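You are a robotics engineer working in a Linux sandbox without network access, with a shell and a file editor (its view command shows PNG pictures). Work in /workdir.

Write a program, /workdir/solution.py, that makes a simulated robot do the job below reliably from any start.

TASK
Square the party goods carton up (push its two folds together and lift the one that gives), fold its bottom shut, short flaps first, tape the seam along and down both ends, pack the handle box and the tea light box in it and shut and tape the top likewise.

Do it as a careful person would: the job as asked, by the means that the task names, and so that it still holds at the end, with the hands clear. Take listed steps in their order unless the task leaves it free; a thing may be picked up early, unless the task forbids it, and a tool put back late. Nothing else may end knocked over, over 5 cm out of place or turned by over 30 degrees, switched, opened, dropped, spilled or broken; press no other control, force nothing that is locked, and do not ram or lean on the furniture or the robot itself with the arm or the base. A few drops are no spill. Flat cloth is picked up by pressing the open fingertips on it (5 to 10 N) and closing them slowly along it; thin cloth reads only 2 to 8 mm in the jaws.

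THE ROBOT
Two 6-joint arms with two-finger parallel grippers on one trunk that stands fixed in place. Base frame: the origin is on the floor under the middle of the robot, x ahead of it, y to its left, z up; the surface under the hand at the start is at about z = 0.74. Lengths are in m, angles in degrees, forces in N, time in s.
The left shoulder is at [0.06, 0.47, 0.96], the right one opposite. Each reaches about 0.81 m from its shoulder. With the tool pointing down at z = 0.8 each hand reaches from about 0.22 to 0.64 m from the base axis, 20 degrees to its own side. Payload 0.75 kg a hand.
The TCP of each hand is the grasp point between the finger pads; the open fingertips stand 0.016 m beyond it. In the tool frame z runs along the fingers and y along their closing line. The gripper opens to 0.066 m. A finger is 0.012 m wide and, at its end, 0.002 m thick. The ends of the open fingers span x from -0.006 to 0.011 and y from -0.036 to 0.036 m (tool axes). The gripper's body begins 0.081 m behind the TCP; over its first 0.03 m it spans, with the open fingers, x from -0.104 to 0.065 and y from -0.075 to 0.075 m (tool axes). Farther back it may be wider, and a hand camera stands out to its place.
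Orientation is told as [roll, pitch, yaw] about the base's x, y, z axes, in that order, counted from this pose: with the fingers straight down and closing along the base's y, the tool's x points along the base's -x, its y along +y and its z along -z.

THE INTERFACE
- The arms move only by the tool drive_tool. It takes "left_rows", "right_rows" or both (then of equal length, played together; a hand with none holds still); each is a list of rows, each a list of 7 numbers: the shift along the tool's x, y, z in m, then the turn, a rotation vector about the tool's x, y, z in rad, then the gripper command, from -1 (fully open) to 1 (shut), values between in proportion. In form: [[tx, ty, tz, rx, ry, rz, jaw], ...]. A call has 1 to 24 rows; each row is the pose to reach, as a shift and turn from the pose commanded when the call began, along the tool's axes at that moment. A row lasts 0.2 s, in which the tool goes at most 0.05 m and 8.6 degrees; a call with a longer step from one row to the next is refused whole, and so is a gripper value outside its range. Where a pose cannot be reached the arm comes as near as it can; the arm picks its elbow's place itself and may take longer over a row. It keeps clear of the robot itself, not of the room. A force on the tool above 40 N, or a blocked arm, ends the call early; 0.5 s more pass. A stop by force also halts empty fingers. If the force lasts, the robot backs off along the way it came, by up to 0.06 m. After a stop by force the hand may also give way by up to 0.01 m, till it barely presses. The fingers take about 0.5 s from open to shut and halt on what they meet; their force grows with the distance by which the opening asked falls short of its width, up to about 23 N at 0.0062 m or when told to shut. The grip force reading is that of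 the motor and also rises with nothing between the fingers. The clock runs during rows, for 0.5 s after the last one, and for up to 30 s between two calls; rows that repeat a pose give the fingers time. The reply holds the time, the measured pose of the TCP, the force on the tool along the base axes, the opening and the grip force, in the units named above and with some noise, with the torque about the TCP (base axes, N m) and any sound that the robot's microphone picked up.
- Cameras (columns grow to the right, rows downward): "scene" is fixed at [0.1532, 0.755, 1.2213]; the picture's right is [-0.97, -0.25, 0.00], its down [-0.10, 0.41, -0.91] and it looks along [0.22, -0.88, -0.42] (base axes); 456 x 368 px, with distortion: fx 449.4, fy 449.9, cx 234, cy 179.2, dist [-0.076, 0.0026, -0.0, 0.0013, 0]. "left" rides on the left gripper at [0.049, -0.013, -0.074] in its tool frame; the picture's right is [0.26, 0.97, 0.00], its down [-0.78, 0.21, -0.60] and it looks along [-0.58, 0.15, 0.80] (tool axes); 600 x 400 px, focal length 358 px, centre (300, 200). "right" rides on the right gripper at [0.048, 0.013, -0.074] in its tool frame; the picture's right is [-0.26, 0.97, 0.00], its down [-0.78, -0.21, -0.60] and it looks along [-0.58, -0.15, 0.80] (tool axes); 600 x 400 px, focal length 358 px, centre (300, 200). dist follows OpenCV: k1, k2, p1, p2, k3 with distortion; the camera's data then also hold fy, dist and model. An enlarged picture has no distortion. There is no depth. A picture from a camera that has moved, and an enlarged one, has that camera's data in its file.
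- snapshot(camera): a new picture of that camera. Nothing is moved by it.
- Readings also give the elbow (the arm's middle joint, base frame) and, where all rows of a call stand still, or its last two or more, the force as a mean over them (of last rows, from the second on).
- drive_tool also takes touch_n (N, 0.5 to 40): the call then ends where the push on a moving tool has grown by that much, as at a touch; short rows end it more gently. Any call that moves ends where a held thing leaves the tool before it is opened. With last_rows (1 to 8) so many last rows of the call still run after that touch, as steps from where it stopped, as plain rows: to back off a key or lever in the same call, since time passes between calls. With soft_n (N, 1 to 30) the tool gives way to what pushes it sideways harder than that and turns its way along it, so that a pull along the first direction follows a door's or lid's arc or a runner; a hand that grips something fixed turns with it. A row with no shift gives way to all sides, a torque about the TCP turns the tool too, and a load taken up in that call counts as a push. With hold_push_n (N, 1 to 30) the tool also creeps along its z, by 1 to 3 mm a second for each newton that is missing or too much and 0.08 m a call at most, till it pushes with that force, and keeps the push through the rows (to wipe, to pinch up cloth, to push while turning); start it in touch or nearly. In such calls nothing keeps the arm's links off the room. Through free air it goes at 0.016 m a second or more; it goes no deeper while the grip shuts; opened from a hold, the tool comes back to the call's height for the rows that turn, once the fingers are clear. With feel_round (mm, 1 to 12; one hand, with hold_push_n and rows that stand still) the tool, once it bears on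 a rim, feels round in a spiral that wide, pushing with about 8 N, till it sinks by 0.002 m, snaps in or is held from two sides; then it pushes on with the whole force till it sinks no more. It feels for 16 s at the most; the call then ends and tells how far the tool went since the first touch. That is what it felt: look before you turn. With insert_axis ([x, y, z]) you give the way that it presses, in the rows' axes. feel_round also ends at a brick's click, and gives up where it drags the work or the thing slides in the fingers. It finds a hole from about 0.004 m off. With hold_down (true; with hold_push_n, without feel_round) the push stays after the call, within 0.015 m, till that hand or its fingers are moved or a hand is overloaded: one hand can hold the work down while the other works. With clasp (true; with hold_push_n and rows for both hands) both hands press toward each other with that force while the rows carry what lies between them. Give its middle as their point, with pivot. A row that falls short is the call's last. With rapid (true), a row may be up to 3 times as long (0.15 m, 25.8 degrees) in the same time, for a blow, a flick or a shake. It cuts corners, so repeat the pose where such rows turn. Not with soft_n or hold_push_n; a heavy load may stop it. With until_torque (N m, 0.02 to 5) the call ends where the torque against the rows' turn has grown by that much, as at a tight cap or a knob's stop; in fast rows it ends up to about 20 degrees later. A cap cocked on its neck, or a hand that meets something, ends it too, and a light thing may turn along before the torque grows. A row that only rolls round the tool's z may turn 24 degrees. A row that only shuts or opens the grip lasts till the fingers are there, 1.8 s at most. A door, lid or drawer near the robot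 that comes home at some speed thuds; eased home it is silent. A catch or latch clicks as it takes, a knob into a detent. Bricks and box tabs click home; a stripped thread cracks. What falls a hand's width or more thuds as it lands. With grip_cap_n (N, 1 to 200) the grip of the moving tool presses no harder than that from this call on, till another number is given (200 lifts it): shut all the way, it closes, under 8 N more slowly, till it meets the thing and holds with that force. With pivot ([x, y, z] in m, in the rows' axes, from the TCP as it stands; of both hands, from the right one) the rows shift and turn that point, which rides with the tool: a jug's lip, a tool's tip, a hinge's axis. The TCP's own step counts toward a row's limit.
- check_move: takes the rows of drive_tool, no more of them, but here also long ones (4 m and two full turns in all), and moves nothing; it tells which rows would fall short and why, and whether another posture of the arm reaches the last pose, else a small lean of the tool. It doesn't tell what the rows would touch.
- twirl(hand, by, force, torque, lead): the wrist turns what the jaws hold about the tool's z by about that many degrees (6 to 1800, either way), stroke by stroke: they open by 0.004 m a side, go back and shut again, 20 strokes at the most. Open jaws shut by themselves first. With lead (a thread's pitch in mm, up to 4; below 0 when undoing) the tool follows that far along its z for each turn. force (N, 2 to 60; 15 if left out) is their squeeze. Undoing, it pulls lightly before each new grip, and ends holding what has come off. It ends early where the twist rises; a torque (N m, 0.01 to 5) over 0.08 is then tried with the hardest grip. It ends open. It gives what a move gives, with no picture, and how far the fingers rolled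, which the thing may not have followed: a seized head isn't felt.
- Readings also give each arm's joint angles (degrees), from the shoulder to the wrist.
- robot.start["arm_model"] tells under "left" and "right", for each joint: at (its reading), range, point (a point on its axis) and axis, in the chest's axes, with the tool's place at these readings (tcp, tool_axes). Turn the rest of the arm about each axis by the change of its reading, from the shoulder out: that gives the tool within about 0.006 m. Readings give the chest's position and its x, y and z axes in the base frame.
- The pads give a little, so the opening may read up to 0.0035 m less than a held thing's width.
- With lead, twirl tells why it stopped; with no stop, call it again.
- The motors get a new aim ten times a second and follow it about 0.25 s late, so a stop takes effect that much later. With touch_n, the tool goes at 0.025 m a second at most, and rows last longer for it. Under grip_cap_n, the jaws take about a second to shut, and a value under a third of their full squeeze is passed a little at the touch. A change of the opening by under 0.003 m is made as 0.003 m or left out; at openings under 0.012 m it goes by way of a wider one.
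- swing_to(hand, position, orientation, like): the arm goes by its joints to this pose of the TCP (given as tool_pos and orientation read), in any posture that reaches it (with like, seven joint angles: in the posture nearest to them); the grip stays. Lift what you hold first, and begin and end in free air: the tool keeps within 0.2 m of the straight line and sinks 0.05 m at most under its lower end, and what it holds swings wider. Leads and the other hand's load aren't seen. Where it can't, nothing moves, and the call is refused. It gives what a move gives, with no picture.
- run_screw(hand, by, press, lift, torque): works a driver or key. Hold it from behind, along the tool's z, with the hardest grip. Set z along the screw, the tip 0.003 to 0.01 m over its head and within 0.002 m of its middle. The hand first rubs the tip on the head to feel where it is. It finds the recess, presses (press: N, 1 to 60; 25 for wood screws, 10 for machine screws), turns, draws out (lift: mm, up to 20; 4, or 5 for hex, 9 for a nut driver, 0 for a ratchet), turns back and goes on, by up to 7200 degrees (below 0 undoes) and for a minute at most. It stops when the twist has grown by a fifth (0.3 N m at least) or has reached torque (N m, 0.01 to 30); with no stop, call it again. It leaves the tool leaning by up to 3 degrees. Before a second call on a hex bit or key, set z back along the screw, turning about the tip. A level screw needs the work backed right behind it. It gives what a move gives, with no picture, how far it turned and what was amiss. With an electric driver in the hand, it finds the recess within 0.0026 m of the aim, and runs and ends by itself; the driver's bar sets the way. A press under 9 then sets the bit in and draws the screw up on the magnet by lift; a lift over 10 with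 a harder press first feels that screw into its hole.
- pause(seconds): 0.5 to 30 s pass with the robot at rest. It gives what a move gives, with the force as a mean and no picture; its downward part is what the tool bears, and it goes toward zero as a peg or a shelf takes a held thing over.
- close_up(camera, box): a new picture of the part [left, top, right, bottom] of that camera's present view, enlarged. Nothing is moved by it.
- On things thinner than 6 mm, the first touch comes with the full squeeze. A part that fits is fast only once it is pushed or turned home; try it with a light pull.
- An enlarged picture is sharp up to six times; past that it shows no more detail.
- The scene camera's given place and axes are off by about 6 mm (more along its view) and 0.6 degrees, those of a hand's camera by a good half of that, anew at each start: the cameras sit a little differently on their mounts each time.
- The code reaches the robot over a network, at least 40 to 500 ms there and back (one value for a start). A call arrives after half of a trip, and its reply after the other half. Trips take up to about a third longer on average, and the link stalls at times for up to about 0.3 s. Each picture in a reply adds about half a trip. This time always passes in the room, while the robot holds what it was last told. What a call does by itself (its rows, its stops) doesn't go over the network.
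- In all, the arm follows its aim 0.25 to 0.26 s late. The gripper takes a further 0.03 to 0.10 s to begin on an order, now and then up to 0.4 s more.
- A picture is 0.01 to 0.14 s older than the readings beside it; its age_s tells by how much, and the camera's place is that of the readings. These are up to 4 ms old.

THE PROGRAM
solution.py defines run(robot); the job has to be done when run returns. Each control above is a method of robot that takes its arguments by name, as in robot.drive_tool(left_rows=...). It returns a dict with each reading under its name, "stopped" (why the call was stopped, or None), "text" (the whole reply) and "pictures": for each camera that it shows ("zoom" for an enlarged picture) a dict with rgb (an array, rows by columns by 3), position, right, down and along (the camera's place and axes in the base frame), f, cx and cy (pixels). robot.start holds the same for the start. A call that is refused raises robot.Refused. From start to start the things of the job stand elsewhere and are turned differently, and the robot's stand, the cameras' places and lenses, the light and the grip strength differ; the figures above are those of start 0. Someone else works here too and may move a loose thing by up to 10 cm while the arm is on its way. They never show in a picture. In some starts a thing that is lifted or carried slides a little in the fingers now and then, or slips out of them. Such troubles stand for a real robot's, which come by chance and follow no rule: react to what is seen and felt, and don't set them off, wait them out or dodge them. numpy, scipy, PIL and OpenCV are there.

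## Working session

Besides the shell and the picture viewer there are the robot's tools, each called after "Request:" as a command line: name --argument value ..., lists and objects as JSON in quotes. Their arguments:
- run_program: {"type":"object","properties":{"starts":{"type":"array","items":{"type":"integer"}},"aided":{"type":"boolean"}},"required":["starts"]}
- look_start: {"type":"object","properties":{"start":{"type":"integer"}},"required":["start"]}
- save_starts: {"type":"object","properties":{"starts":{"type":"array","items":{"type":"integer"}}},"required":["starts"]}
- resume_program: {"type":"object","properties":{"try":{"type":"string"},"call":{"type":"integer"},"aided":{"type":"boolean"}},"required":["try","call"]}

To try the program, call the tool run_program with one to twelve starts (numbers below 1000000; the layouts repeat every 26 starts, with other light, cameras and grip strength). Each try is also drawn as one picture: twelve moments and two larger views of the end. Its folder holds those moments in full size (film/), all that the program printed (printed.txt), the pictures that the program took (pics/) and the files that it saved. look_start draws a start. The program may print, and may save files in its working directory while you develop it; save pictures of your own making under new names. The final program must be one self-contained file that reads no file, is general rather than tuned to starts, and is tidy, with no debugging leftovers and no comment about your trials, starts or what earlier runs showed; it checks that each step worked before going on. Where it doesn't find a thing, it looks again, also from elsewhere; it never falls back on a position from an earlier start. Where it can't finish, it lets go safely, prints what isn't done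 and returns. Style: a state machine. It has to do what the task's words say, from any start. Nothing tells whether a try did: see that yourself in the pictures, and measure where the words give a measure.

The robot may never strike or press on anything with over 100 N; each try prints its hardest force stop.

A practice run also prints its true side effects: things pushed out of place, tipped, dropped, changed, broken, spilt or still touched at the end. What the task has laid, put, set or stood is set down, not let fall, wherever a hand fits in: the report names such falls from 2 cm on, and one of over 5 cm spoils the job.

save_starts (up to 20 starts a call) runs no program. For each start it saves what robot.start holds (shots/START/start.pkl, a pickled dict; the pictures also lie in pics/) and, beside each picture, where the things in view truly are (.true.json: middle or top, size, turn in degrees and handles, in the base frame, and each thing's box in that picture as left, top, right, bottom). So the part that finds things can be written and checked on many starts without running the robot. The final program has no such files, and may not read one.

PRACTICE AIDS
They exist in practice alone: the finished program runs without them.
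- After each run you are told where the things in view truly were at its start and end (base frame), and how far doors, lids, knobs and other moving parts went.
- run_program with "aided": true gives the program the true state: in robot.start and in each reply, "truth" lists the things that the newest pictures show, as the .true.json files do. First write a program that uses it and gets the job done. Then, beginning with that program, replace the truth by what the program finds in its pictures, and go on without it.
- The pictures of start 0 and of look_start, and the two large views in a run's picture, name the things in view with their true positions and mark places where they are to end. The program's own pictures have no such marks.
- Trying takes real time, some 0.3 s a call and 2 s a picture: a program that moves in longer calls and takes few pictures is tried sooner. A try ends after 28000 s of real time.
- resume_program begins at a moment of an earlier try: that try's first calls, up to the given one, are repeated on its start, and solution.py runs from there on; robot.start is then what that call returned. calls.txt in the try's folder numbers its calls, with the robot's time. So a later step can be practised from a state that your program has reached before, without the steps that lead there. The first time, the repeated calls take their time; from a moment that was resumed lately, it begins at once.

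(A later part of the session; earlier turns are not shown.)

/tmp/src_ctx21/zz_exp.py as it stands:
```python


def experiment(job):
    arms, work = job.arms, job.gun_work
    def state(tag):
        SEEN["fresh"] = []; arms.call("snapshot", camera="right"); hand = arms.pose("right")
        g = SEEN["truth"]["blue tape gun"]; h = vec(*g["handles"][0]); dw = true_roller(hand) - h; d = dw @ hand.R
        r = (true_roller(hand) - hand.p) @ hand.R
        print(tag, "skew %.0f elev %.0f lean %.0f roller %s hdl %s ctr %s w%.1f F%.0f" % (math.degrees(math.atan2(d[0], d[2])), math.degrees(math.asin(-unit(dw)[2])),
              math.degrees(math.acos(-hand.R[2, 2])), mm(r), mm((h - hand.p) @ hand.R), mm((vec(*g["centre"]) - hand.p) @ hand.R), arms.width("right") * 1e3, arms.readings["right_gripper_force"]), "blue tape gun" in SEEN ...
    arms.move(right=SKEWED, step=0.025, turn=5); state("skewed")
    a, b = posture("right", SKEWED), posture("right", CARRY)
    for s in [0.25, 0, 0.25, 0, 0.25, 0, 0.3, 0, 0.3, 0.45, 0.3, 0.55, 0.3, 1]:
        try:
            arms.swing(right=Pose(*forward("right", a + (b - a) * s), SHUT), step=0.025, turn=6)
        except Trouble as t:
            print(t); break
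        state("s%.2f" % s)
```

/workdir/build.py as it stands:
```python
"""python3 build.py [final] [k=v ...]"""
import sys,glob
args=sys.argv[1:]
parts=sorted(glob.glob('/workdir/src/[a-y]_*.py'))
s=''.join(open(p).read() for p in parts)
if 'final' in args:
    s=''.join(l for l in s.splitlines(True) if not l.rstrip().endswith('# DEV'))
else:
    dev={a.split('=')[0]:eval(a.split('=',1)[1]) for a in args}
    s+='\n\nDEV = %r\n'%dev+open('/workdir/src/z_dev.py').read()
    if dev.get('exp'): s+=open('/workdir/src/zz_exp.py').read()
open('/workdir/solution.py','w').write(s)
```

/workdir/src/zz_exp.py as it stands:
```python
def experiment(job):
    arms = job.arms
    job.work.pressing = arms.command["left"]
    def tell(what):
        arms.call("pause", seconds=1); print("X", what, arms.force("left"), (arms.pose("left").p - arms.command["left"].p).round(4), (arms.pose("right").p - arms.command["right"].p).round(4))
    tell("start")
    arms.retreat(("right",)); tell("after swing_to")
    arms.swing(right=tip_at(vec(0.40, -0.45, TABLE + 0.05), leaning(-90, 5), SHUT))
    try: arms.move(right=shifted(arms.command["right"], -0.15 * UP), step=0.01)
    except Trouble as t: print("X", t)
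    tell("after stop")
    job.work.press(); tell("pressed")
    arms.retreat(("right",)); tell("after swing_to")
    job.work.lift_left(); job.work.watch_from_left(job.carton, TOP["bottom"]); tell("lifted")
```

Request:
resume_program --try "145_start140" --call 204

```text
start 140: the program ran to its end; ended at 415 s after 20 calls; force stops 1, the hardest at 62 N; side effects: none; picture: runs/150_start140/film.png
truly, at the start (base frame, m): party goods carton middle [0.489, -0.229, 0.742], turned -90.0 degrees; handle box middle [0.34, 0.103, 0.759], turned 109.0 degrees; party goods carton inside top [0.434, -0.229, 0.828], turned -90.0 degrees; tea light box middle [0.475, 0.004, 0.758], turned 88.0 degrees; party goods carton back bottom flap middle [0.385, -0.399, 0.752], turned to 0.0 degrees (shut 90.0, open 0.0); party goods carton front bottom flap middle [0.385, -0.229, 0.742], turned to 0.0 degrees (shut 90.0, open 0.0); party goods carton left bottom flap middle [0.389, -0.194, 0.749], turned to 0.0 degrees (shut 90.0, open 0.0); party goods carton right bottom flap middle [0.389, -0.434, 0.745], turned to -0.0 degrees (shut 90.0, open 0.0); party goods carton back wall middle [0.489, -0.399, 0.752], turned to 178.0 degrees (shut 90.0, open 0.0); party goods carton left wall middle [0.489, -0.194, 0.749], turned to 2.0 degrees (shut 90.0, open 0.0); party goods carton left top flap middle [0.589, -0.194, 0.749], turned to 0.0 degrees (shut 90.0, open 0.0); party goods carton back top flap middle [0.592, -0.399, 0.752], turned to 0.0 degrees (shut 90.0, open 0.0); party goods carton front top flap middle [0.593, -0.229, 0.742], turned to 0.0 degrees (shut 90.0, open 0.0)
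truly, at the end (base frame, m): party goods carton middle [0.297, -0.102, 0.886], turned -46.0 degrees; handle box middle [0.36, 0.205, 0.759], turned 175.0 degrees; party goods carton inside top [0.36, -0.042, 0.941], turned -46.0 degrees; tea light box middle [0.541, 0.205, 0.758], turned 175.0 degrees; party goods carton back bottom flap middle [0.402, -0.01, 0.974], turned to 51.8 degrees (shut 90.0, open 0.0); party goods carton left bottom flap middle [0.306, 0.011, 0.942], turned to 91.4 degrees (shut 90.0, open 0.0); party goods carton front bottom flap middle [0.322, -0.078, 0.973], turned to 53.4 degrees (shut 90.0, open 0.0); party goods carton right bottom flap middle [0.418, -0.1, 0.943], turned to 90.7 degrees (shut 90.0, open 0.0); party goods carton back wall middle [0.426, 0.014, 0.886], turned to 92.3 degrees (shut 90.0, open 0.0); party goods carton left wall middle [0.277, 0.044, 0.886], turned to 87.7 degrees (shut 90.0, open 0.0); party goods carton right wall middle [0.447, -0.132, 0.886], turned to 87.7 degrees (shut 90.0, open 0.0); party goods carton back top flap middle [0.426, 0.013, 0.783], turned to 1.3 degrees (shut 90.0, open 0.0); party goods carton left top flap middle [0.277, 0.044, 0.787], turned to 0.0 degrees (shut 90.0, open 0.0); party goods carton right top flap middle [0.446, -0.132, 0.787], turned to -0.0 degrees (shut 90.0, open 0.0); party goods carton front top flap middle [0.298, -0.102, 0.783], turned to 0.7 degrees (shut 90.0, open 0.0)
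truly, parts that move: party goods carton back bottom flap turns from 90 (shut) to 0 (open) degrees: 0 at the start, -9.8 to 90.3 on the way, 51.8 at the end; party goods carton front bottom flap turns from 90 (shut) to 0 (open) degrees: 0 at the start, -9.6 to 90.4 on the way, 53.4 at the end; party goods carton left bottom flap turns from 90 (shut) to 0 (open) degrees: 0 at the start, 0 to 162.5 on the way, 91.4 at the end; party goods carton right bottom flap turns from 90 (shut) to 0 (open) degrees: -0 at the start, -0 to 163.2 on the way, 90.7 at the end; party goods carton back wall turns from 90 (shut) to 0 (open) degrees: 178 at the start, 51.3 to 178 on the way, 92.3 at the end; party goods carton left wall turns from 90 (shut) to 0 (open) degrees: 2 at the start, 2 to 128.7 on the way, 87.7 at the end; party goods carton left top flap turns from 90 (shut) to 0 (open) degrees: 0 at the start, 0 to 0 on the way, 0 at the end; party goods carton back top flap turns from 90 (shut) to 0 (open) degrees: 0 at the start, -2.8 to 8.4 on the way, 1.3 at the end
X start [ 0.6 -2.1 20.1] [ 0.001  -0.0073  0.0345] [ 0.0005  0.0007 -0.0038]
X after swing_to [ 0.4 -1.8 18.6] [ 0.001  -0.0073  0.0345] [-0.0001 -0.0008 -0.0015]
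X stopped in row 8 (right hand): the force on the tool passed its limit at 62 N (the readings are from after the stop)
X after stop [-0.6  0.7  4.3] [ 0.     -0.0001  0.0009] [-0.0001  0.0001  0.0001]
X pressed [-1.6  3.5 16.4] [ 0.0015 -0.0068  0.0344] [0.     0.0001 0.0001]
X after swing_to [-0.8  0.6 17.6] [ 0.0015 -0.0068  0.0343] [ 0.0005  0.0001 -0.0052]
X lifted [-7.3  4.9 -4.2] [-0.0016  0.0035 -0.0009] [ 0.0007 -0.0001 -0.0043]
```

```bash
cd /workdir && rm -rf /tmp/src_ctx23 && cp -r src /tmp/src_ctx23 && python3 build.py troubles=12 && df -h /workdir | tail -1
```

```text
/dev/vda        252G   14G   68G  17% /
```

Request:
run_program --starts '[148,149,150,151,152,153,154,155,157,158,159,163]'

```text
start 148: the program ran to its end; ended at 1138 s after 677 calls; force stops 0; side effects: none; picture: runs/151_start148/film.png
truly, at the start (base frame, m): handle box middle [0.295, 0.243, 0.759], turned 10.0 degrees; party goods carton inside top [0.234, -0.003, 0.828], turned -88.0 degrees; tea light box middle [0.47, 0.32, 0.758], turned 103.0 degrees; party goods carton front top flap middle [0.393, 0.003, 0.742], turned to 0.0 degrees (shut 90.0, open 0.0); party goods carton back wall middle [0.295, -0.171, 0.752], turned to 178.0 degrees (shut 90.0, open 0.0); party goods carton left wall middle [0.287, 0.034, 0.749], turned to 2.0 degrees (shut 90.0, open 0.0); party goods carton left top flap middle [0.387, 0.038, 0.749], turned to 0.0 degrees (shut 90.0, open 0.0); party goods carton back top flap middle [0.399, -0.167, 0.752], turned to 0.0 degrees (shut 90.0, open 0.0); party goods carton front bottom flap middle [0.185, -0.005, 0.742], turned to 0.0 degrees (shut 90.0, open 0.0); party goods carton left bottom flap middle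 [0.188, 0.03, 0.749], turned to 0.0 degrees (shut 90.0, open 0.0); party goods carton back bottom flap middle [0.192, -0.175, 0.752], turned to 0.0 degrees (shut 90.0, open 0.0); carton leaflet middle [0.687, -0.056, 0.873], turned -95.0 degrees; blue tape gun middle [0.402, -0.431, 0.769], turned 10.0 degrees
truly, at the end (base frame, m): party goods carton middle [0.378, -0.192, 0.802], turned 164.0 degrees; party goods carton back top flap middle [0.411, -0.066, 0.863], turned to 90.2 degrees (shut 90.0, open 0.0); party goods carton back wall middle [0.424, -0.024, 0.802], turned to 91.3 degrees (shut 90.0, open 0.0); party goods carton left top flap middle [0.476, -0.131, 0.859], turned to 90.0 degrees (shut 90.0, open 0.0); party goods carton right top flap middle [0.326, -0.085, 0.859], turned to 90.0 degrees (shut 90.0, open 0.0); party goods carton front top flap middle [0.39, -0.15, 0.863], turned to 90.0 degrees (shut 90.0, open 0.0); carton leaflet middle [0.687, -0.056, 0.873], turned -95.0 degrees; party goods carton left wall middle [0.518, -0.142, 0.802], turned to 88.7 degrees (shut 90.0, open 0.0); party goods carton right wall middle [0.284, -0.074, 0.802], turned to 88.7 degrees (shut 90.0, open 0.0); blue tape gun middle [0.405, -0.433, 0.769], turned 8.0 degrees
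truly, parts that move: party goods carton front top flap turns from 90 (shut) to 0 (open) degrees: 0 at the start, -14.8 to 90.2 on the way, 90 at the end; party goods carton back wall turns from 90 (shut) to 0 (open) degrees: 178 at the start, 51.1 to 178 on the way, 91.3 at the end; party goods carton left wall turns from 90 (shut) to 0 (open) degrees: 2 at the start, 2 to 128.9 on the way, 88.7 at the end; party goods carton left top flap turns from 90 (shut) to 0 (open) degrees: 0 at the start, -1.1 to 148.8 on the way, 90 at the end; party goods carton back top flap turns from 90 (shut) to 0 (open) degrees: 0 at the start, -1.4 to 90.3 on the way, 90.2 at the end; party goods carton front bottom flap turns from 90 (shut) to 0 (open) degrees: 0 at the start, -5.7 to 90.3 on the way, 90 at the end; party goods carton left bottom flap turns from 90 (shut) to 0 (open) degrees: 0 at the start, 0 to 160.7 on the way, 89.7 at the end; party goods carton back bottom flap turns from 90 (shut) to 0 (open) degrees: 0 at the start, -4.7 to 90.3 on the way, 90 at the end
rips {'far': 4, 'top': 10, 'near': 4}
pack handle box -0.0025016813189376874 [ 0.3 -0.7  3.4]
pack tea light box 0.0014713516481420497 [-3.7  4.9  9.1]
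rips {'far': 5, 'top': 11, 'near': 3}
END top None []

start 149: the program ran to its end; ended at 1045 s after 609 calls; force stops 0; side effects: none; picture: runs/151_start149/film.png
truly, at the start (base frame, m): handle box middle [0.359, 0.301, 0.759], turned 87.0 degrees; party goods carton inside top [0.281, 0.017, 0.828], turned -95.0 degrees; tea light box middle [0.482, 0.263, 0.758], turned 174.0 degrees; party goods carton left wall middle [0.338, 0.048, 0.749], turned to 2.0 degrees (shut 90.0, open 0.0); party goods carton front bottom flap middle [0.232, 0.021, 0.742], turned to 0.0 degrees (shut 90.0, open 0.0); party goods carton left bottom flap middle [0.239, 0.056, 0.749], turned to 0.0 degrees (shut 90.0, open 0.0); party goods carton back wall middle [0.322, -0.156, 0.752], turned to 178.0 degrees (shut 90.0, open 0.0); party goods carton back bottom flap middle [0.218, -0.148, 0.752], turned to 0.0 degrees (shut 90.0, open 0.0); party goods carton left top flap middle [0.438, 0.04, 0.749], turned to 0.0 degrees (shut 90.0, open 0.0); party goods carton front top flap middle [0.439, 0.005, 0.742], turned to 0.0 degrees (shut 90.0, open 0.0); party goods carton back top flap middle [0.425, -0.165, 0.752], turned to 0.0 degrees (shut 90.0, open 0.0); cord end middle [0.287, 0.623, 0.746], turned 180.0 degrees
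truly, at the end (base frame, m): party goods carton middle [0.383, -0.192, 0.802], turned 169.0 degrees; party goods carton back top flap middle [0.406, -0.064, 0.863], turned to 89.9 degrees (shut 90.0, open 0.0); party goods carton back wall middle [0.414, -0.021, 0.802], turned to 90.9 degrees (shut 90.0, open 0.0); party goods carton left top flap middle [0.476, -0.122, 0.859], turned to 89.7 degrees (shut 90.0, open 0.0); party goods carton right top flap middle [0.322, -0.091, 0.859], turned to 90.1 degrees (shut 90.0, open 0.0); party goods carton front top flap middle [0.392, -0.15, 0.863], turned to 89.9 degrees (shut 90.0, open 0.0); party goods carton left wall middle [0.519, -0.13, 0.802], turned to 89.1 degrees (shut 90.0, open 0.0); party goods carton right wall middle [0.279, -0.083, 0.802], turned to 89.1 degrees (shut 90.0, open 0.0)
truly, parts that move: party goods carton left wall turns from 90 (shut) to 0 (open) degrees: 2 at the start, 2 to 135 on the way, 89.1 at the end; party goods carton front bottom flap turns from 90 (shut) to 0 (open) degrees: 0 at the start, -1.7 to 90.4 on the way, 90 at the end; party goods carton left bottom flap turns from 90 (shut) to 0 (open) degrees: 0 at the start, -1.9 to 160.8 on the way, 89.8 at the end; party goods carton back wall turns from 90 (shut) to 0 (open) degrees: 178 at the start, 45 to 178 on the way, 90.9 at the end; party goods carton back bottom flap turns from 90 (shut) to 0 (open) degrees: 0 at the start, -4.9 to 90.5 on the way, 90 at the end; party goods carton left top flap turns from 90 (shut) to 0 (open) degrees: 0 at the start, 0 to 151.4 on the way, 89.7 at the end; party goods carton front top flap turns from 90 (shut) to 0 (open) degrees: 0 at the start, -2 to 90.3 on the way, 89.9 at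 the end; party goods carton back top flap turns from 90 (shut) to 0 (open) degrees: 0 at the start, -8.7 to 90.3 on the way, 89.9 at the end
rips {'far': 5, 'top': 12, 'near': 4}
pack handle box 0.002098318681062472 [0.2 1.9 7.3]
pack tea light box 0.0038713516481420074 [-8.1 12.  11.7]
rips {'far': 5, 'top': 12, 'near': 3}
END top None []

start 150: the program ran to its end; ended at 355 s after 258 calls; force stops 0; side effects: none; picture: runs/151_start150/film.png
truly, at the start (base frame, m): handle box middle [0.323, 0.063, 0.759], turned 166.0 degrees; party goods carton inside top [0.284, -0.151, 0.828], turned -79.0 degrees; tea light box middle [0.448, 0.263, 0.758], turned 95.0 degrees; party goods carton left wall middle [0.331, -0.106, 0.749], turned to 2.0 degrees (shut 90.0, open 0.0); party goods carton back wall middle [0.369, -0.308, 0.752], turned to 178.0 degrees (shut 90.0, open 0.0); party goods carton front top flap middle [0.44, -0.121, 0.742], turned to 0.0 degrees (shut 90.0, open 0.0); party goods carton left top flap middle [0.429, -0.087, 0.749], turned to 0.0 degrees (shut 90.0, open 0.0); party goods carton back top flap middle [0.471, -0.288, 0.752], turned to 0.0 degrees (shut 90.0, open 0.0); party goods carton front bottom flap middle [0.235, -0.16, 0.742], turned to 0.0 degrees (shut 90.0, open 0.0); party goods carton left bottom flap middle [0.233, -0.125, 0.749], turned to 0.0 degrees (shut 90.0, open 0.0); party goods carton back bottom flap middle [0.267, -0.327, 0.752], turned to 0.0 degrees (shut 90.0, open 0.0); carton leaflet middle [0.693, -0.095, 0.873], turned -92.0 degrees; blue tape gun middle [0.365, -0.52, 0.769], turned 5.0 degrees
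truly, at the end (base frame, m): party goods carton middle [0.314, 0.045, 0.886], turned -88.0 degrees; handle box middle [0.576, 0.3, 0.759], turned -179.0 degrees; party goods carton inside top [0.4, 0.048, 0.941], turned -88.0 degrees; tea light box middle [0.363, 0.299, 0.758], turned -179.0 degrees; party goods carton left bottom flap middle [0.396, 0.125, 0.931], turned to 105.8 degrees (shut 90.0, open 0.0); party goods carton front bottom flap middle [0.312, 0.045, 0.99], turned to -2.7 degrees (shut 90.0, open 0.0); party goods carton right bottom flap middle [0.405, -0.036, 0.932], turned to 105.7 degrees (shut 90.0, open 0.0); party goods carton left wall middle [0.396, 0.166, 0.886], turned to 87.6 degrees (shut 90.0, open 0.0); party goods carton right wall middle [0.405, -0.077, 0.886], turned to 87.6 degrees (shut 90.0, open 0.0); party goods carton back bottom flap middle [0.488, 0.045, 0.99], turned to -1.4 degrees (shut 90.0, open 0.0)
truly, parts that move: party goods carton left wall turns from 90 (shut) to 0 (open) degrees: 2 at the start, 2 to 129.8 on the way, 87.6 at the end; party goods carton back wall turns from 90 (shut) to 0 (open) degrees: 178 at the start, 50.2 to 178 on the way, 92.4 at the end; party goods carton front top flap turns from 90 (shut) to 0 (open) degrees: 0 at the start, -5.6 to 4.9 on the way, 0.8 at the end; party goods carton left top flap turns from 90 (shut) to 0 (open) degrees: 0 at the start, 0 to 0 on the way, -0 at the end; party goods carton back top flap turns from 90 (shut) to 0 (open) degrees: 0 at the start, -1.5 to 9.2 on the way, 1.4 at the end; party goods carton front bottom flap turns from 90 (shut) to 0 (open) degrees: 0 at the start, -15.5 to 0.8 on the way, -2.7 at the end; party goods carton left bottom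 flap turns from 90 (shut) to 0 (open) degrees: 0 at the start, -0.8 to 165.1 on the way, 105.8 at the end; party goods carton back bottom flap turns from 90 (shut) to 0 (open) degrees: 0 at the start, -12.4 to 0.1 on the way, -1.4 at the end
turn_for_taping: the right hand cannot reach [0.316 0.044 1.087]
turn_for_taping: the right hand cannot reach [0.316 0.045 1.087]
turn_for_taping: the right hand cannot reach [0.316 0.045 1.087]
turn_for_taping: the right hand cannot reach [0.316 0.045 1.087]
turn_for_taping: the right hand cannot reach [0.316 0.044 1.087]
turn_for_taping: the right hand cannot reach [0.317 0.043 1.087]
turn_for_taping: the right hand cannot reach [0.316 0.044 1.087]
turn_for_taping: the right hand cannot reach [0.316 0.044 1.087]
turn_for_taping: the right hand cannot reach [0.317 0.044 1.087]
turn_for_taping: the right hand cannot reach [0.316 0.045 1.087]
turn_for_taping: the right hand cannot reach [0.316 0.045 1.087]
turn_for_taping: the right hand cannot reach [0.317 0.045 1.087]
turn_for_taping: the right hand cannot reach [0.316 0.045 1.087]
END bottom recover ['fold the bottom shut', 'tape the bottom', 'pack the handle box', 'pack the tea light box', 'fold the top shut', 'tape the top', 'put the tape gun back']

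start 151: the program ran to its end; ended at 1199 s after 740 calls; force stops 1, the hardest at 40 N; side effects: none; picture: runs/151_start151/film.png
truly, at the start (base frame, m): handle box middle [0.527, 0.256, 0.759], turned -52.0 degrees; party goods carton inside top [0.37, -0.091, 0.828], turned -69.0 degrees; tea light box middle [0.654, 0.102, 0.758], turned 23.0 degrees; party goods carton left bottom flap middle [0.315, -0.074, 0.749], turned to 0.0 degrees (shut 90.0, open 0.0); party goods carton front bottom flap middle [0.324, -0.108, 0.742], turned to 0.0 degrees (shut 90.0, open 0.0); party goods carton left wall middle [0.409, -0.039, 0.749], turned to 2.0 degrees (shut 90.0, open 0.0); party goods carton back bottom flap middle [0.383, -0.267, 0.752], turned to 0.0 degrees (shut 90.0, open 0.0); cord end middle [0.341, 0.573, 0.746], turned 0.0 degrees; party goods carton back wall middle [0.481, -0.231, 0.752], turned to 178.0 degrees (shut 90.0, open 0.0); cord end middle [0.387, 0.573, 0.746], turned 180.0 degrees; small bucket middle [0.56, 0.644, 0.794], turned -102.0 degrees; party goods carton left top flap middle [0.502, -0.004, 0.749], turned to 0.0 degrees (shut 90.0, open 0.0); party goods carton front top flap middle [0.518, -0.035, 0.742], turned to 0.0 degrees (shut 90.0, open 0.0); small bucket middle [0.575, 0.812, 0.794], turned -76.0 degrees; party goods carton back top flap middle [0.578, -0.194, 0.752], turned to 0.0 degrees (shut 90.0, open 0.0)
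truly, at the end (base frame, m): party goods carton middle [0.37, -0.204, 0.802], turned 167.0 degrees; party goods carton back top flap middle [0.396, -0.076, 0.863], turned to 90.4 degrees (shut 90.0, open 0.0); party goods carton back wall middle [0.406, -0.034, 0.802], turned to 91.5 degrees (shut 90.0, open 0.0); party goods carton left top flap middle [0.465, -0.138, 0.858], turned to 91.4 degrees (shut 90.0, open 0.0); party goods carton right top flap middle [0.312, -0.1, 0.856], turned to 93.9 degrees (shut 90.0, open 0.0); party goods carton front top flap middle [0.38, -0.162, 0.863], turned to 90.2 degrees (shut 90.0, open 0.0); party goods carton left wall middle [0.507, -0.147, 0.802], turned to 88.5 degrees (shut 90.0, open 0.0); party goods carton right wall middle [0.27, -0.091, 0.802], turned to 88.5 degrees (shut 90.0, open 0.0)
truly, parts that move: party goods carton left bottom flap turns from 90 (shut) to 0 (open) degrees: 0 at the start, 0 to 168.2 on the way, 89.8 at the end; party goods carton front bottom flap turns from 90 (shut) to 0 (open) degrees: 0 at the start, -8 to 91 on the way, 90 at the end; party goods carton left wall turns from 90 (shut) to 0 (open) degrees: 2 at the start, 2 to 125.1 on the way, 88.5 at the end; party goods carton back bottom flap turns from 90 (shut) to 0 (open) degrees: 0 at the start, -15.9 to 90.6 on the way, 90 at the end; party goods carton back wall turns from 90 (shut) to 0 (open) degrees: 178 at the start, 54.9 to 178 on the way, 91.5 at the end; party goods carton left top flap turns from 90 (shut) to 0 (open) degrees: 0 at the start, -2.2 to 149.1 on the way, 91.4 at the end; party goods carton front top flap turns from 90 (shut) to 0 (open) degrees: 0 at the start, -5.6 to 90.5 on the way, 90.2 at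 the end; party goods carton back top flap turns from 90 (shut) to 0 (open) degrees: 0 at the start, -10.9 to 90.4 on the way, 90.4 at the end
fold_long_flaps: stopped in row 5 (left hand): the force on the tool passed its limit at 40 N (the readings are from after the stop)
rips {'far': 4, 'top': 11, 'near': 3}
pack handle box 0.0008983186810623822 [-3.5  7.7  8.8]
pack tea light box 0.009671351648142035 [ 3.5 -7.1 13.2]
rips {'far': 3, 'top': 12, 'near': 3}
END top None []

start 152: the program ran to its end; ended at 1349 s after 746 calls; force stops 0; side effects: parcel back top is still touched; parcel front top is still touched; picture: runs/151_start152/film.png
truly, at the start (base frame, m): handle box middle [0.278, 0.023, 0.759], turned -6.0 degrees; party goods carton inside top [0.332, -0.295, 0.828], turned -93.0 degrees; tea light box middle [0.404, -0.06, 0.758], turned 87.0 degrees; small bucket middle [0.41, 0.544, 0.794], turned -102.0 degrees; small bucket middle [0.425, 0.712, 0.794], turned -76.0 degrees; cord end middle [0.237, 0.473, 0.746], turned 180.0 degrees; party goods carton back bottom flap middle [0.275, -0.463, 0.752], turned to 0.0 degrees (shut 90.0, open 0.0); party goods carton front bottom flap middle [0.283, -0.293, 0.742], turned to 0.0 degrees (shut 90.0, open 0.0); party goods carton left bottom flap middle [0.288, -0.258, 0.749], turned to 0.0 degrees (shut 90.0, open 0.0); party goods carton back wall middle [0.379, -0.467, 0.752], turned to 178.0 degrees (shut 90.0, open 0.0); party goods carton left wall middle [0.388, -0.262, 0.749], turned to 2.0 degrees (shut 90.0, open 0.0); small bucket middle [0.415, 0.88, 0.794], turned -86.0 degrees; party goods carton back top flap middle [0.482, -0.472, 0.752], turned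 to 0.0 degrees (shut 90.0, open 0.0); party goods carton front top flap middle [0.49, -0.302, 0.742], turned to 0.0 degrees (shut 90.0, open 0.0); party goods carton left top flap middle [0.488, -0.267, 0.749], turned to 0.0 degrees (shut 90.0, open 0.0)
truly, at the end (base frame, m): party goods carton right top flap middle [0.313, -0.087, 0.858], turned to 91.7 degrees (shut 90.0, open 0.0); party goods carton back top flap middle [0.396, -0.065, 0.863], turned to 90.3 degrees (shut 90.0, open 0.0); party goods carton front top flap middle [0.382, -0.151, 0.863], turned to 89.8 degrees (shut 90.0, open 0.0); party goods carton right wall middle [0.271, -0.079, 0.802], turned to 87.8 degrees (shut 90.0, open 0.0); party goods carton back wall middle [0.407, -0.023, 0.802], turned to 92.2 degrees (shut 90.0, open 0.0); blue tape gun middle [0.229, -0.356, 0.769], turned -80.0 degrees; party goods carton left top flap middle [0.465, -0.128, 0.859], turned to 90.1 degrees (shut 90.0, open 0.0); party goods carton left wall middle [0.507, -0.137, 0.802], turned to 87.8 degrees (shut 90.0, open 0.0); carton leaflet middle [0.692, -0.314, 0.873], turned -90.0 degrees
truly, parts that move: party goods carton back bottom flap turns from 90 (shut) to 0 (open) degrees: 0 at the start, -4.1 to 90.3 on the way, 90 at the end; party goods carton front bottom flap turns from 90 (shut) to 0 (open) degrees: 0 at the start, -2.6 to 90.4 on the way, 90 at the end; party goods carton left bottom flap turns from 90 (shut) to 0 (open) degrees: 0 at the start, 0 to 164.5 on the way, 89.8 at the end; party goods carton back wall turns from 90 (shut) to 0 (open) degrees: 178 at the start, 45.7 to 178 on the way, 92.2 at the end; party goods carton left wall turns from 90 (shut) to 0 (open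) degrees: 2 at the start, 2 to 134.3 on the way, 87.8 at the end; party goods carton back top flap turns from 90 (shut) to 0 (open) degrees: 0 at the start, -4.5 to 90.3 on the way, 90.3 at the end; party goods carton front top flap turns from 90 (shut) to 0 (open) degrees: 0 at the start, -2.9 to 90.3 on the way, 89.8 at the end; party goods carton left top flap turns from 90 (shut) to 0 (open) degrees: 0 at the start, -2.1 to 149 on the way, 90.1 at the end
rips {'far': 4, 'top': 11, 'near': 3}
pack handle box -0.0030016813189376323 [ 0.  -2.   7.2]
pack tea light box 0.004571351648142041 [-3.8  3.7 11.2]
take_gun: stopped in row 16 (right hand): the held thing left the tool
fetch_gun: right hand out of reach, approached as far as the arm can: row 3 (row 3: the arm would meet the robot's body
fetch_gun: right hand out of reach, approached as far as the arm can: row 3 (row 3: the arm would meet the robot's body
fetch_gun: right hand out of reach, approached as far as the arm can: row 3 (row 3: the arm would meet the robot's body
fetch_gun: right hand out of reach, approached as far as the arm can: row 3 (row 3: the arm would meet the robot's body
fetch_gun: right hand out of reach, approached as far as the arm can: row 3 (row 3: the arm would meet the robot's body
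fetch_gun: right hand out of reach, approached as far as the arm can: row 3 (row 3: the arm would meet the robot's body
fetch_gun: right hand out of reach, approached as far as the arm can: row 3 (row 3: the arm would meet the robot's body
fetch_gun: right hand out of reach, approached as far as the arm can: row 3 (row 3: the arm would meet the robot's body
fetch_gun: right hand out of reach, approached as far as the arm can: row 3 (row 3: the arm would meet the robot's body
fetch_gun: right hand out of reach, approached as far as the arm can: row 3 (row 3: the arm would meet the robot's body
take_gun: right hand out of reach, approached as far as the arm can: row 1 (row 1: the arm would meet the robot's body
take_gun: right hand out of reach, approached as far as the arm can: row 1 (row 1: the arm would meet the robot's body
END top recover ['tape the top', 'put the tape gun back']

start 153: the program ran to its end; ended at 1135 s after 650 calls; force stops 0; side effects: none; picture: runs/151_start153/film.png
truly, at the start (base frame, m): party goods carton middle [0.488, -0.247, 0.742], turned -92.0 degrees; handle box middle [0.384, -0.008, 0.759], turned 140.0 degrees; party goods carton inside top [0.433, -0.245, 0.828], turned -92.0 degrees; tea light box middle [0.556, 0.004, 0.758], turned -72.0 degrees; party goods carton back bottom flap middle [0.378, -0.413, 0.752], turned to 0.0 degrees (shut 90.0, open 0.0); party goods carton front bottom flap middle [0.384, -0.244, 0.742], turned to 0.0 degrees (shut 90.0, open 0.0); party goods carton left bottom flap middle [0.389, -0.209, 0.749], turned to 0.0 degrees (shut 90.0, open 0.0); party goods carton right bottom flap middle [0.381, -0.449, 0.745], turned to -0.0 degrees (shut 90.0, open 0.0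); party goods carton back wall middle [0.482, -0.417, 0.752], turned to 178.0 degrees (shut 90.0, open 0.0); party goods carton left wall middle [0.489, -0.212, 0.749], turned to 2.0 degrees (shut 90.0, open 0.0); party goods carton back top flap middle [0.585, -0.421, 0.752], turned to 0.0 degrees (shut 90.0, open 0.0); party goods carton left top flap middle [0.589, -0.216, 0.749], turned to 0.0 degrees (shut 90.0, open 0.0); party goods carton front top flap middle [0.591, -0.251, 0.742], turned to 0.0 degrees (shut 90.0, open 0.0)
truly, at the end (base frame, m): party goods carton middle [0.372, -0.189, 0.802], turned 166.0 degrees; party goods carton back top flap middle [0.399, -0.061, 0.863], turned to 90.3 degrees (shut 90.0, open 0.0); party goods carton back wall middle [0.41, -0.02, 0.802], turned to 91.8 degrees (shut 90.0, open 0.0); party goods carton left top flap middle [0.467, -0.125, 0.859], turned to 90.1 degrees (shut 90.0, open 0.0); party goods carton right top flap middle [0.315, -0.084, 0.857], turned to 93.4 degrees (shut 90.0, open 0.0); party goods carton front top flap middle [0.383, -0.147, 0.863], turned to 90.1 degrees (shut 90.0, open 0.0); party goods carton left wall middle [0.509, -0.134, 0.802], turned to 88.2 degrees (shut 90.0, open 0.0); party goods carton right wall middle [0.273, -0.074, 0.802], turned to 88.2 degrees (shut 90.0, open 0.0); party goods carton back bottom flap middle [0.399, -0.061, 0.742], turned to 90.0 degrees (shut 90.0, open 0.0)
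truly, parts that move: party goods carton back bottom flap turns from 90 (shut) to 0 (open) degrees: 0 at the start, -7.4 to 90.3 on the way, 90 at the end; party goods carton front bottom flap turns from 90 (shut) to 0 (open) degrees: 0 at the start, -6.3 to 90.4 on the way, 90 at the end; party goods carton left bottom flap turns from 90 (shut) to 0 (open) degrees: 0 at the start, 0 to 166.7 on the way, 89.7 at the end; party goods carton right bottom flap turns from 90 (shut) to 0 (open) degrees: -0 at the start, -2.1 to 161.4 on the way, 89.7 at the end; party goods carton back wall turns from 90 (shut) to 0 (open) degrees: 178 at the start, 51.9 to 178 on the way, 91.8 at the end; party goods carton left wall turns from 90 (shut) to 0 (open) degrees: 2 at the start, 2 to 128.1 on the way, 88.2 at the end; party goods carton back top flap turns from 90 (shut) to 0 (open) degrees: 0 at the start, -6.9 to 90.4 on the way, 90.3 at the end; party goods carton left top flap turns from 90 (shut) to 0 (open) degrees: 0 at the start, -4.6 to 148.9 on the way, 90.1 at the end
tape_near_end: right hand out of reach, approached as far as the arm can: row 5 (row 5: the arm would meet the robot's body
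rips {'far': 5, 'top': 11, 'near': 3}
pack handle box -0.0014016813189375865 [-0.4  0.4  3.9]
pack tea light box 0.0036713516481420294 [ 3.9 -5.1 10. ]
rips {'far': 4, 'top': 12, 'near': 3}
END top None []

start 154: the program ran to its end; ended at 1677 s after 876 calls; force stops 1, the hardest at 46 N; side effects: none; picture: runs/151_start154/film.png
truly, at the start (base frame, m): handle box middle [0.246, 0.298, 0.759], turned -51.0 degrees; party goods carton inside top [0.275, -0.03, 0.828], turned -90.0 degrees; tea light box middle [0.484, 0.224, 0.758], turned 111.0 degrees; blue tape gun middle [0.354, -0.501, 0.769], turned 10.0 degrees; party goods carton left wall middle [0.33, 0.005, 0.749], turned to 2.0 degrees (shut 90.0, open 0.0); party goods carton left top flap middle [0.43, 0.005, 0.749], turned to 0.0 degrees (shut 90.0, open 0.0); party goods carton right top flap middle [0.43, -0.235, 0.745], turned to -0.0 degrees (shut 90.0, open 0.0); party goods carton left bottom flap middle [0.23, 0.005, 0.749], turned to 0.0 degrees (shut 90.0, open 0.0); party goods carton front top flap middle [0.434, -0.03, 0.742], turned to 0.0 degrees (shut 90.0, open 0.0); party goods carton back top flap middle [0.434, -0.2, 0.752], turned to 0.0 degrees (shut 90.0, open 0.0); party goods carton back wall middle [0.33, -0.2, 0.752], turned to 178.0 degrees (shut 90.0, open 0.0); party goods carton front bottom flap middle [0.226, -0.03, 0.742], turned to 0.0 degrees (shut 90.0, open 0.0); party goods carton back bottom flap middle [0.226, -0.2, 0.752], turned to 0.0 degrees (shut 90.0, open 0.0)
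truly, at the end (base frame, m): party goods carton middle [0.395, -0.185, 0.802], turned 154.0 degrees; handle box middle [0.469, -0.063, 0.766], turned 154.0 degrees; party goods carton inside top [0.433, -0.107, 0.748], turned 154.0 degrees; tea light box middle [0.426, -0.138, 0.765], turned 157.0 degrees; party goods carton front top flap middle [0.395, -0.186, 0.906], turned to -0.7 degrees (shut 90.0, open 0.0); party goods carton right top flap middle [0.332, -0.058, 0.9], turned to 17.1 degrees (shut 90.0, open 0.0); party goods carton left top flap middle [0.536, -0.157, 0.902], turned to 5.3 degrees (shut 90.0, open 0.0); party goods carton back top flap middle [0.467, -0.024, 0.906], turned to -4.0 degrees (shut 90.0, open 0.0)
truly, parts that move: party goods carton left wall turns from 90 (shut) to 0 (open) degrees: 2 at the start, 2 to 133.7 on the way, 88 at the end; party goods carton left top flap turns from 90 (shut) to 0 (open) degrees: 0 at the start, -1.8 to 8.6 on the way, 5.3 at the end; party goods carton right top flap turns from 90 (shut) to 0 (open) degrees: -0 at the start, -0.4 to 34.9 on the way, 17.1 at the end; party goods carton left bottom flap turns from 90 (shut) to 0 (open) degrees: 0 at the start, -0.2 to 164.3 on the way, 89.7 at the end; party goods carton front top flap turns from 90 (shut) to 0 (open) degrees: 0 at the start, -16.3 to 3.1 on the way, -0.7 at the end; party goods carton back top flap turns from 90 (shut) to 0 (open) degrees: 0 at the start, -29.2 to 18.3 on the way, -4 at the end; party goods carton back wall turns from 90 (shut) to 0 (open) degrees: 178 at the start, 46.3 to 178 on the way, 92 at the end; party goods carton front bottom flap turns from 90 (shut) to 0 (open) degrees: 0 at the start, -4.4 to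 90.4 on the way, 90 at the end
rips {'far': 4, 'top': 11, 'near': 3}
pack handle box -0.005701681318937668 [-0.7  2.6  2.4]
pack tea light box 0.0014713516481419386 [-0.2 -1.   8.1]
break_short_flaps: stopped in row 2 (right hand): the force on the tool passed its limit at 46 N (the readings are from after the stop)
turn_for_taping: stopped in row 2 (left hand): the arm was blocked (hand on something outside)
turn_for_taping: stopped in row 2 (left hand): the arm was blocked (hand on something outside)
turn_for_taping: stopped in row 2 (left hand): the arm was blocked (hand on something outside)
turn_for_taping: stopped in row 2 (left hand): the arm was blocked (hand on something outside)
turn_for_taping: stopped in row 2 (left hand): the arm was blocked (hand on something outside)
turn_for_taping: stopped in row 2 (left hand): the arm was blocked (hand on something outside)
turn_for_taping: stopped in row 2 (left hand): the arm was blocked (hand on something outside)
turn_for_taping: stopped in row 2 (left hand): the arm was blocked (hand on something outside)
turn_for_taping: stopped in row 2 (left hand): the arm was blocked (hand on something outside)
END top None ['fold the top shut', 'tape the top']

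start 155: the program ran to its end; ended at 1328 s after 789 calls; force stops 0; side effects: none; picture: runs/151_start155/film.png
truly, at the start (base frame, m): party goods carton middle [0.398, -0.076, 0.742], turned -62.0 degrees; handle box middle [0.358, 0.215, 0.759], turned -54.0 degrees; party goods carton inside top [0.35, -0.102, 0.828], turned -62.0 degrees; tea light box middle [0.573, 0.136, 0.758], turned 141.0 degrees; party goods carton back bottom flap middle [0.385, -0.275, 0.752], turned to 0.0 degrees (shut 90.0, open 0.0); party goods carton back wall middle [0.477, -0.227, 0.752], turned to 178.0 degrees (shut 90.0, open 0.0); party goods carton front bottom flap middle [0.306, -0.124, 0.742], turned to 0.0 degrees (shut 90.0, open 0.0); party goods carton left bottom flap middle [0.293, -0.091, 0.749], turned to 0.0 degrees (shut 90.0, open 0.0); party goods carton left wall middle [0.382, -0.045, 0.749], turned to 2.0 degrees (shut 90.0, open 0.0); party goods carton back top flap middle [0.569, -0.179, 0.752], turned to 0.0 degrees (shut 90.0, open 0.0); party goods carton front top flap middle [0.49, -0.028, 0.742], turned to 0.0 degrees (shut 90.0, open 0.0); party goods carton left top flap middle [0.47, 0.001, 0.749], turned to 0.0 degrees (shut 90.0, open 0.0)
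truly, at the end (base frame, m): party goods carton middle [0.366, -0.202, 0.802], turned 163.0 degrees; party goods carton back top flap middle [0.401, -0.076, 0.863], turned to 90.3 degrees (shut 90.0, open 0.0); party goods carton back wall middle [0.413, -0.035, 0.802], turned to 91.5 degrees (shut 90.0, open 0.0); party goods carton right top flap middle [0.315, -0.094, 0.858], turned to 91.9 degrees (shut 90.0, open 0.0); party goods carton left top flap middle [0.465, -0.142, 0.859], turned to 90.7 degrees (shut 90.0, open 0.0); party goods carton front top flap middle [0.379, -0.161, 0.863], turned to 90.2 degrees (shut 90.0, open 0.0); party goods carton right wall middle [0.274, -0.082, 0.802], turned to 88.5 degrees (shut 90.0, open 0.0); party goods carton left wall middle [0.506, -0.154, 0.802], turned to 88.5 degrees (shut 90.0, open 0.0); carton leaflet middle [0.77, -0.085, 0.873], turned -88.0 degrees
truly, parts that move: party goods carton back bottom flap turns from 90 (shut) to 0 (open) degrees: 0 at the start, -2.7 to 90.5 on the way, 90 at the end; party goods carton back wall turns from 90 (shut) to 0 (open) degrees: 178 at the start, 45 to 178 on the way, 91.5 at the end; party goods carton front bottom flap turns from 90 (shut) to 0 (open) degrees: 0 at the start, -2.9 to 90.7 on the way, 90 at the end; party goods carton left bottom flap turns from 90 (shut) to 0 (open) degrees: 0 at the start, 0 to 165.4 on the way, 89.8 at the end; party goods carton left wall turns from 90 (shut) to 0 (open) degrees: 2 at the start, 2 to 135 on the way, 88.5 at the end; party goods carton back top flap turns from 90 (shut) to 0 (open) degrees: 0 at the start, -6.9 to 90.4 on the way, 90.3 at the end; party goods carton front top flap turns from 90 (shut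) to 0 (open) degrees: 0 at the start, -3 to 90.4 on the way, 90.2 at the end; party goods carton left top flap turns from 90 (shut) to 0 (open) degrees: 0 at the start, -0.6 to 149.1 on the way, 90.7 at the end
square_up: stopped in row 11 (right hand): the held thing left the tool
tape_far_end: the roller is not found over the seam
rips {}
rips {'far': 5, 'top': 12, 'near': 3}
pack handle box -0.0030016813189376323 [-0.9  1.2  3.4]
pack tea light box 0.0014713516481420497 [-3.8  5.2  9.7]
rips {'far': 4, 'top': 12, 'near': 4}
END top None []

start 157: the program ran to its end; ended at 1375 s after 805 calls; force stops 0; side effects: none; picture: runs/151_start157/film.png
truly, at the start (base frame, m): party goods carton middle [0.396, -0.169, 0.742], turned -83.0 degrees; handle box middle [0.391, 0.161, 0.759], turned -55.0 degrees; party goods carton inside top [0.342, -0.176, 0.828], turned -83.0 degrees; tea light box middle [0.528, 0.097, 0.758], turned 88.0 degrees; party goods carton front bottom flap middle [0.293, -0.182, 0.742], turned to 0.0 degrees (shut 90.0, open 0.0); party goods carton back bottom flap middle [0.315, -0.351, 0.752], turned to 0.0 degrees (shut 90.0, open 0.0); party goods carton left bottom flap middle [0.293, -0.147, 0.749], turned to 0.0 degrees (shut 90.0, open 0.0); party goods carton back wall middle [0.418, -0.337, 0.752], turned to 178.0 degrees (shut 90.0, open 0.0); party goods carton left wall middle [0.392, -0.134, 0.749], turned to 2.0 degrees (shut 90.0, open 0.0); party goods carton front top flap middle [0.499, -0.156, 0.742], turned to 0.0 degrees (shut 90.0, open 0.0); party goods carton left top flap middle [0.491, -0.121, 0.749], turned to 0.0 degrees (shut 90.0, open 0.0); party goods carton back top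 flap middle [0.521, -0.324, 0.752], turned to 0.0 degrees (shut 90.0, open 0.0)
truly, at the end (base frame, m): party goods carton middle [0.381, -0.202, 0.802], turned 166.0 degrees; party goods carton back top flap middle [0.407, -0.074, 0.863], turned to 90.3 degrees (shut 90.0, open 0.0); party goods carton back wall middle [0.417, -0.033, 0.802], turned to 92.3 degrees (shut 90.0, open 0.0); party goods carton left top flap middle [0.475, -0.139, 0.859], turned to 90.1 degrees (shut 90.0, open 0.0); party goods carton right top flap middle [0.323, -0.096, 0.859], turned to 90.5 degrees (shut 90.0, open 0.0); party goods carton front top flap middle [0.391, -0.161, 0.863], turned to 90.2 degrees (shut 90.0, open 0.0); party goods carton left wall middle [0.517, -0.148, 0.802], turned to 87.7 degrees (shut 90.0, open 0.0); party goods carton right wall middle [0.281, -0.087, 0.802], turned to 87.7 degrees (shut 90.0, open 0.0)
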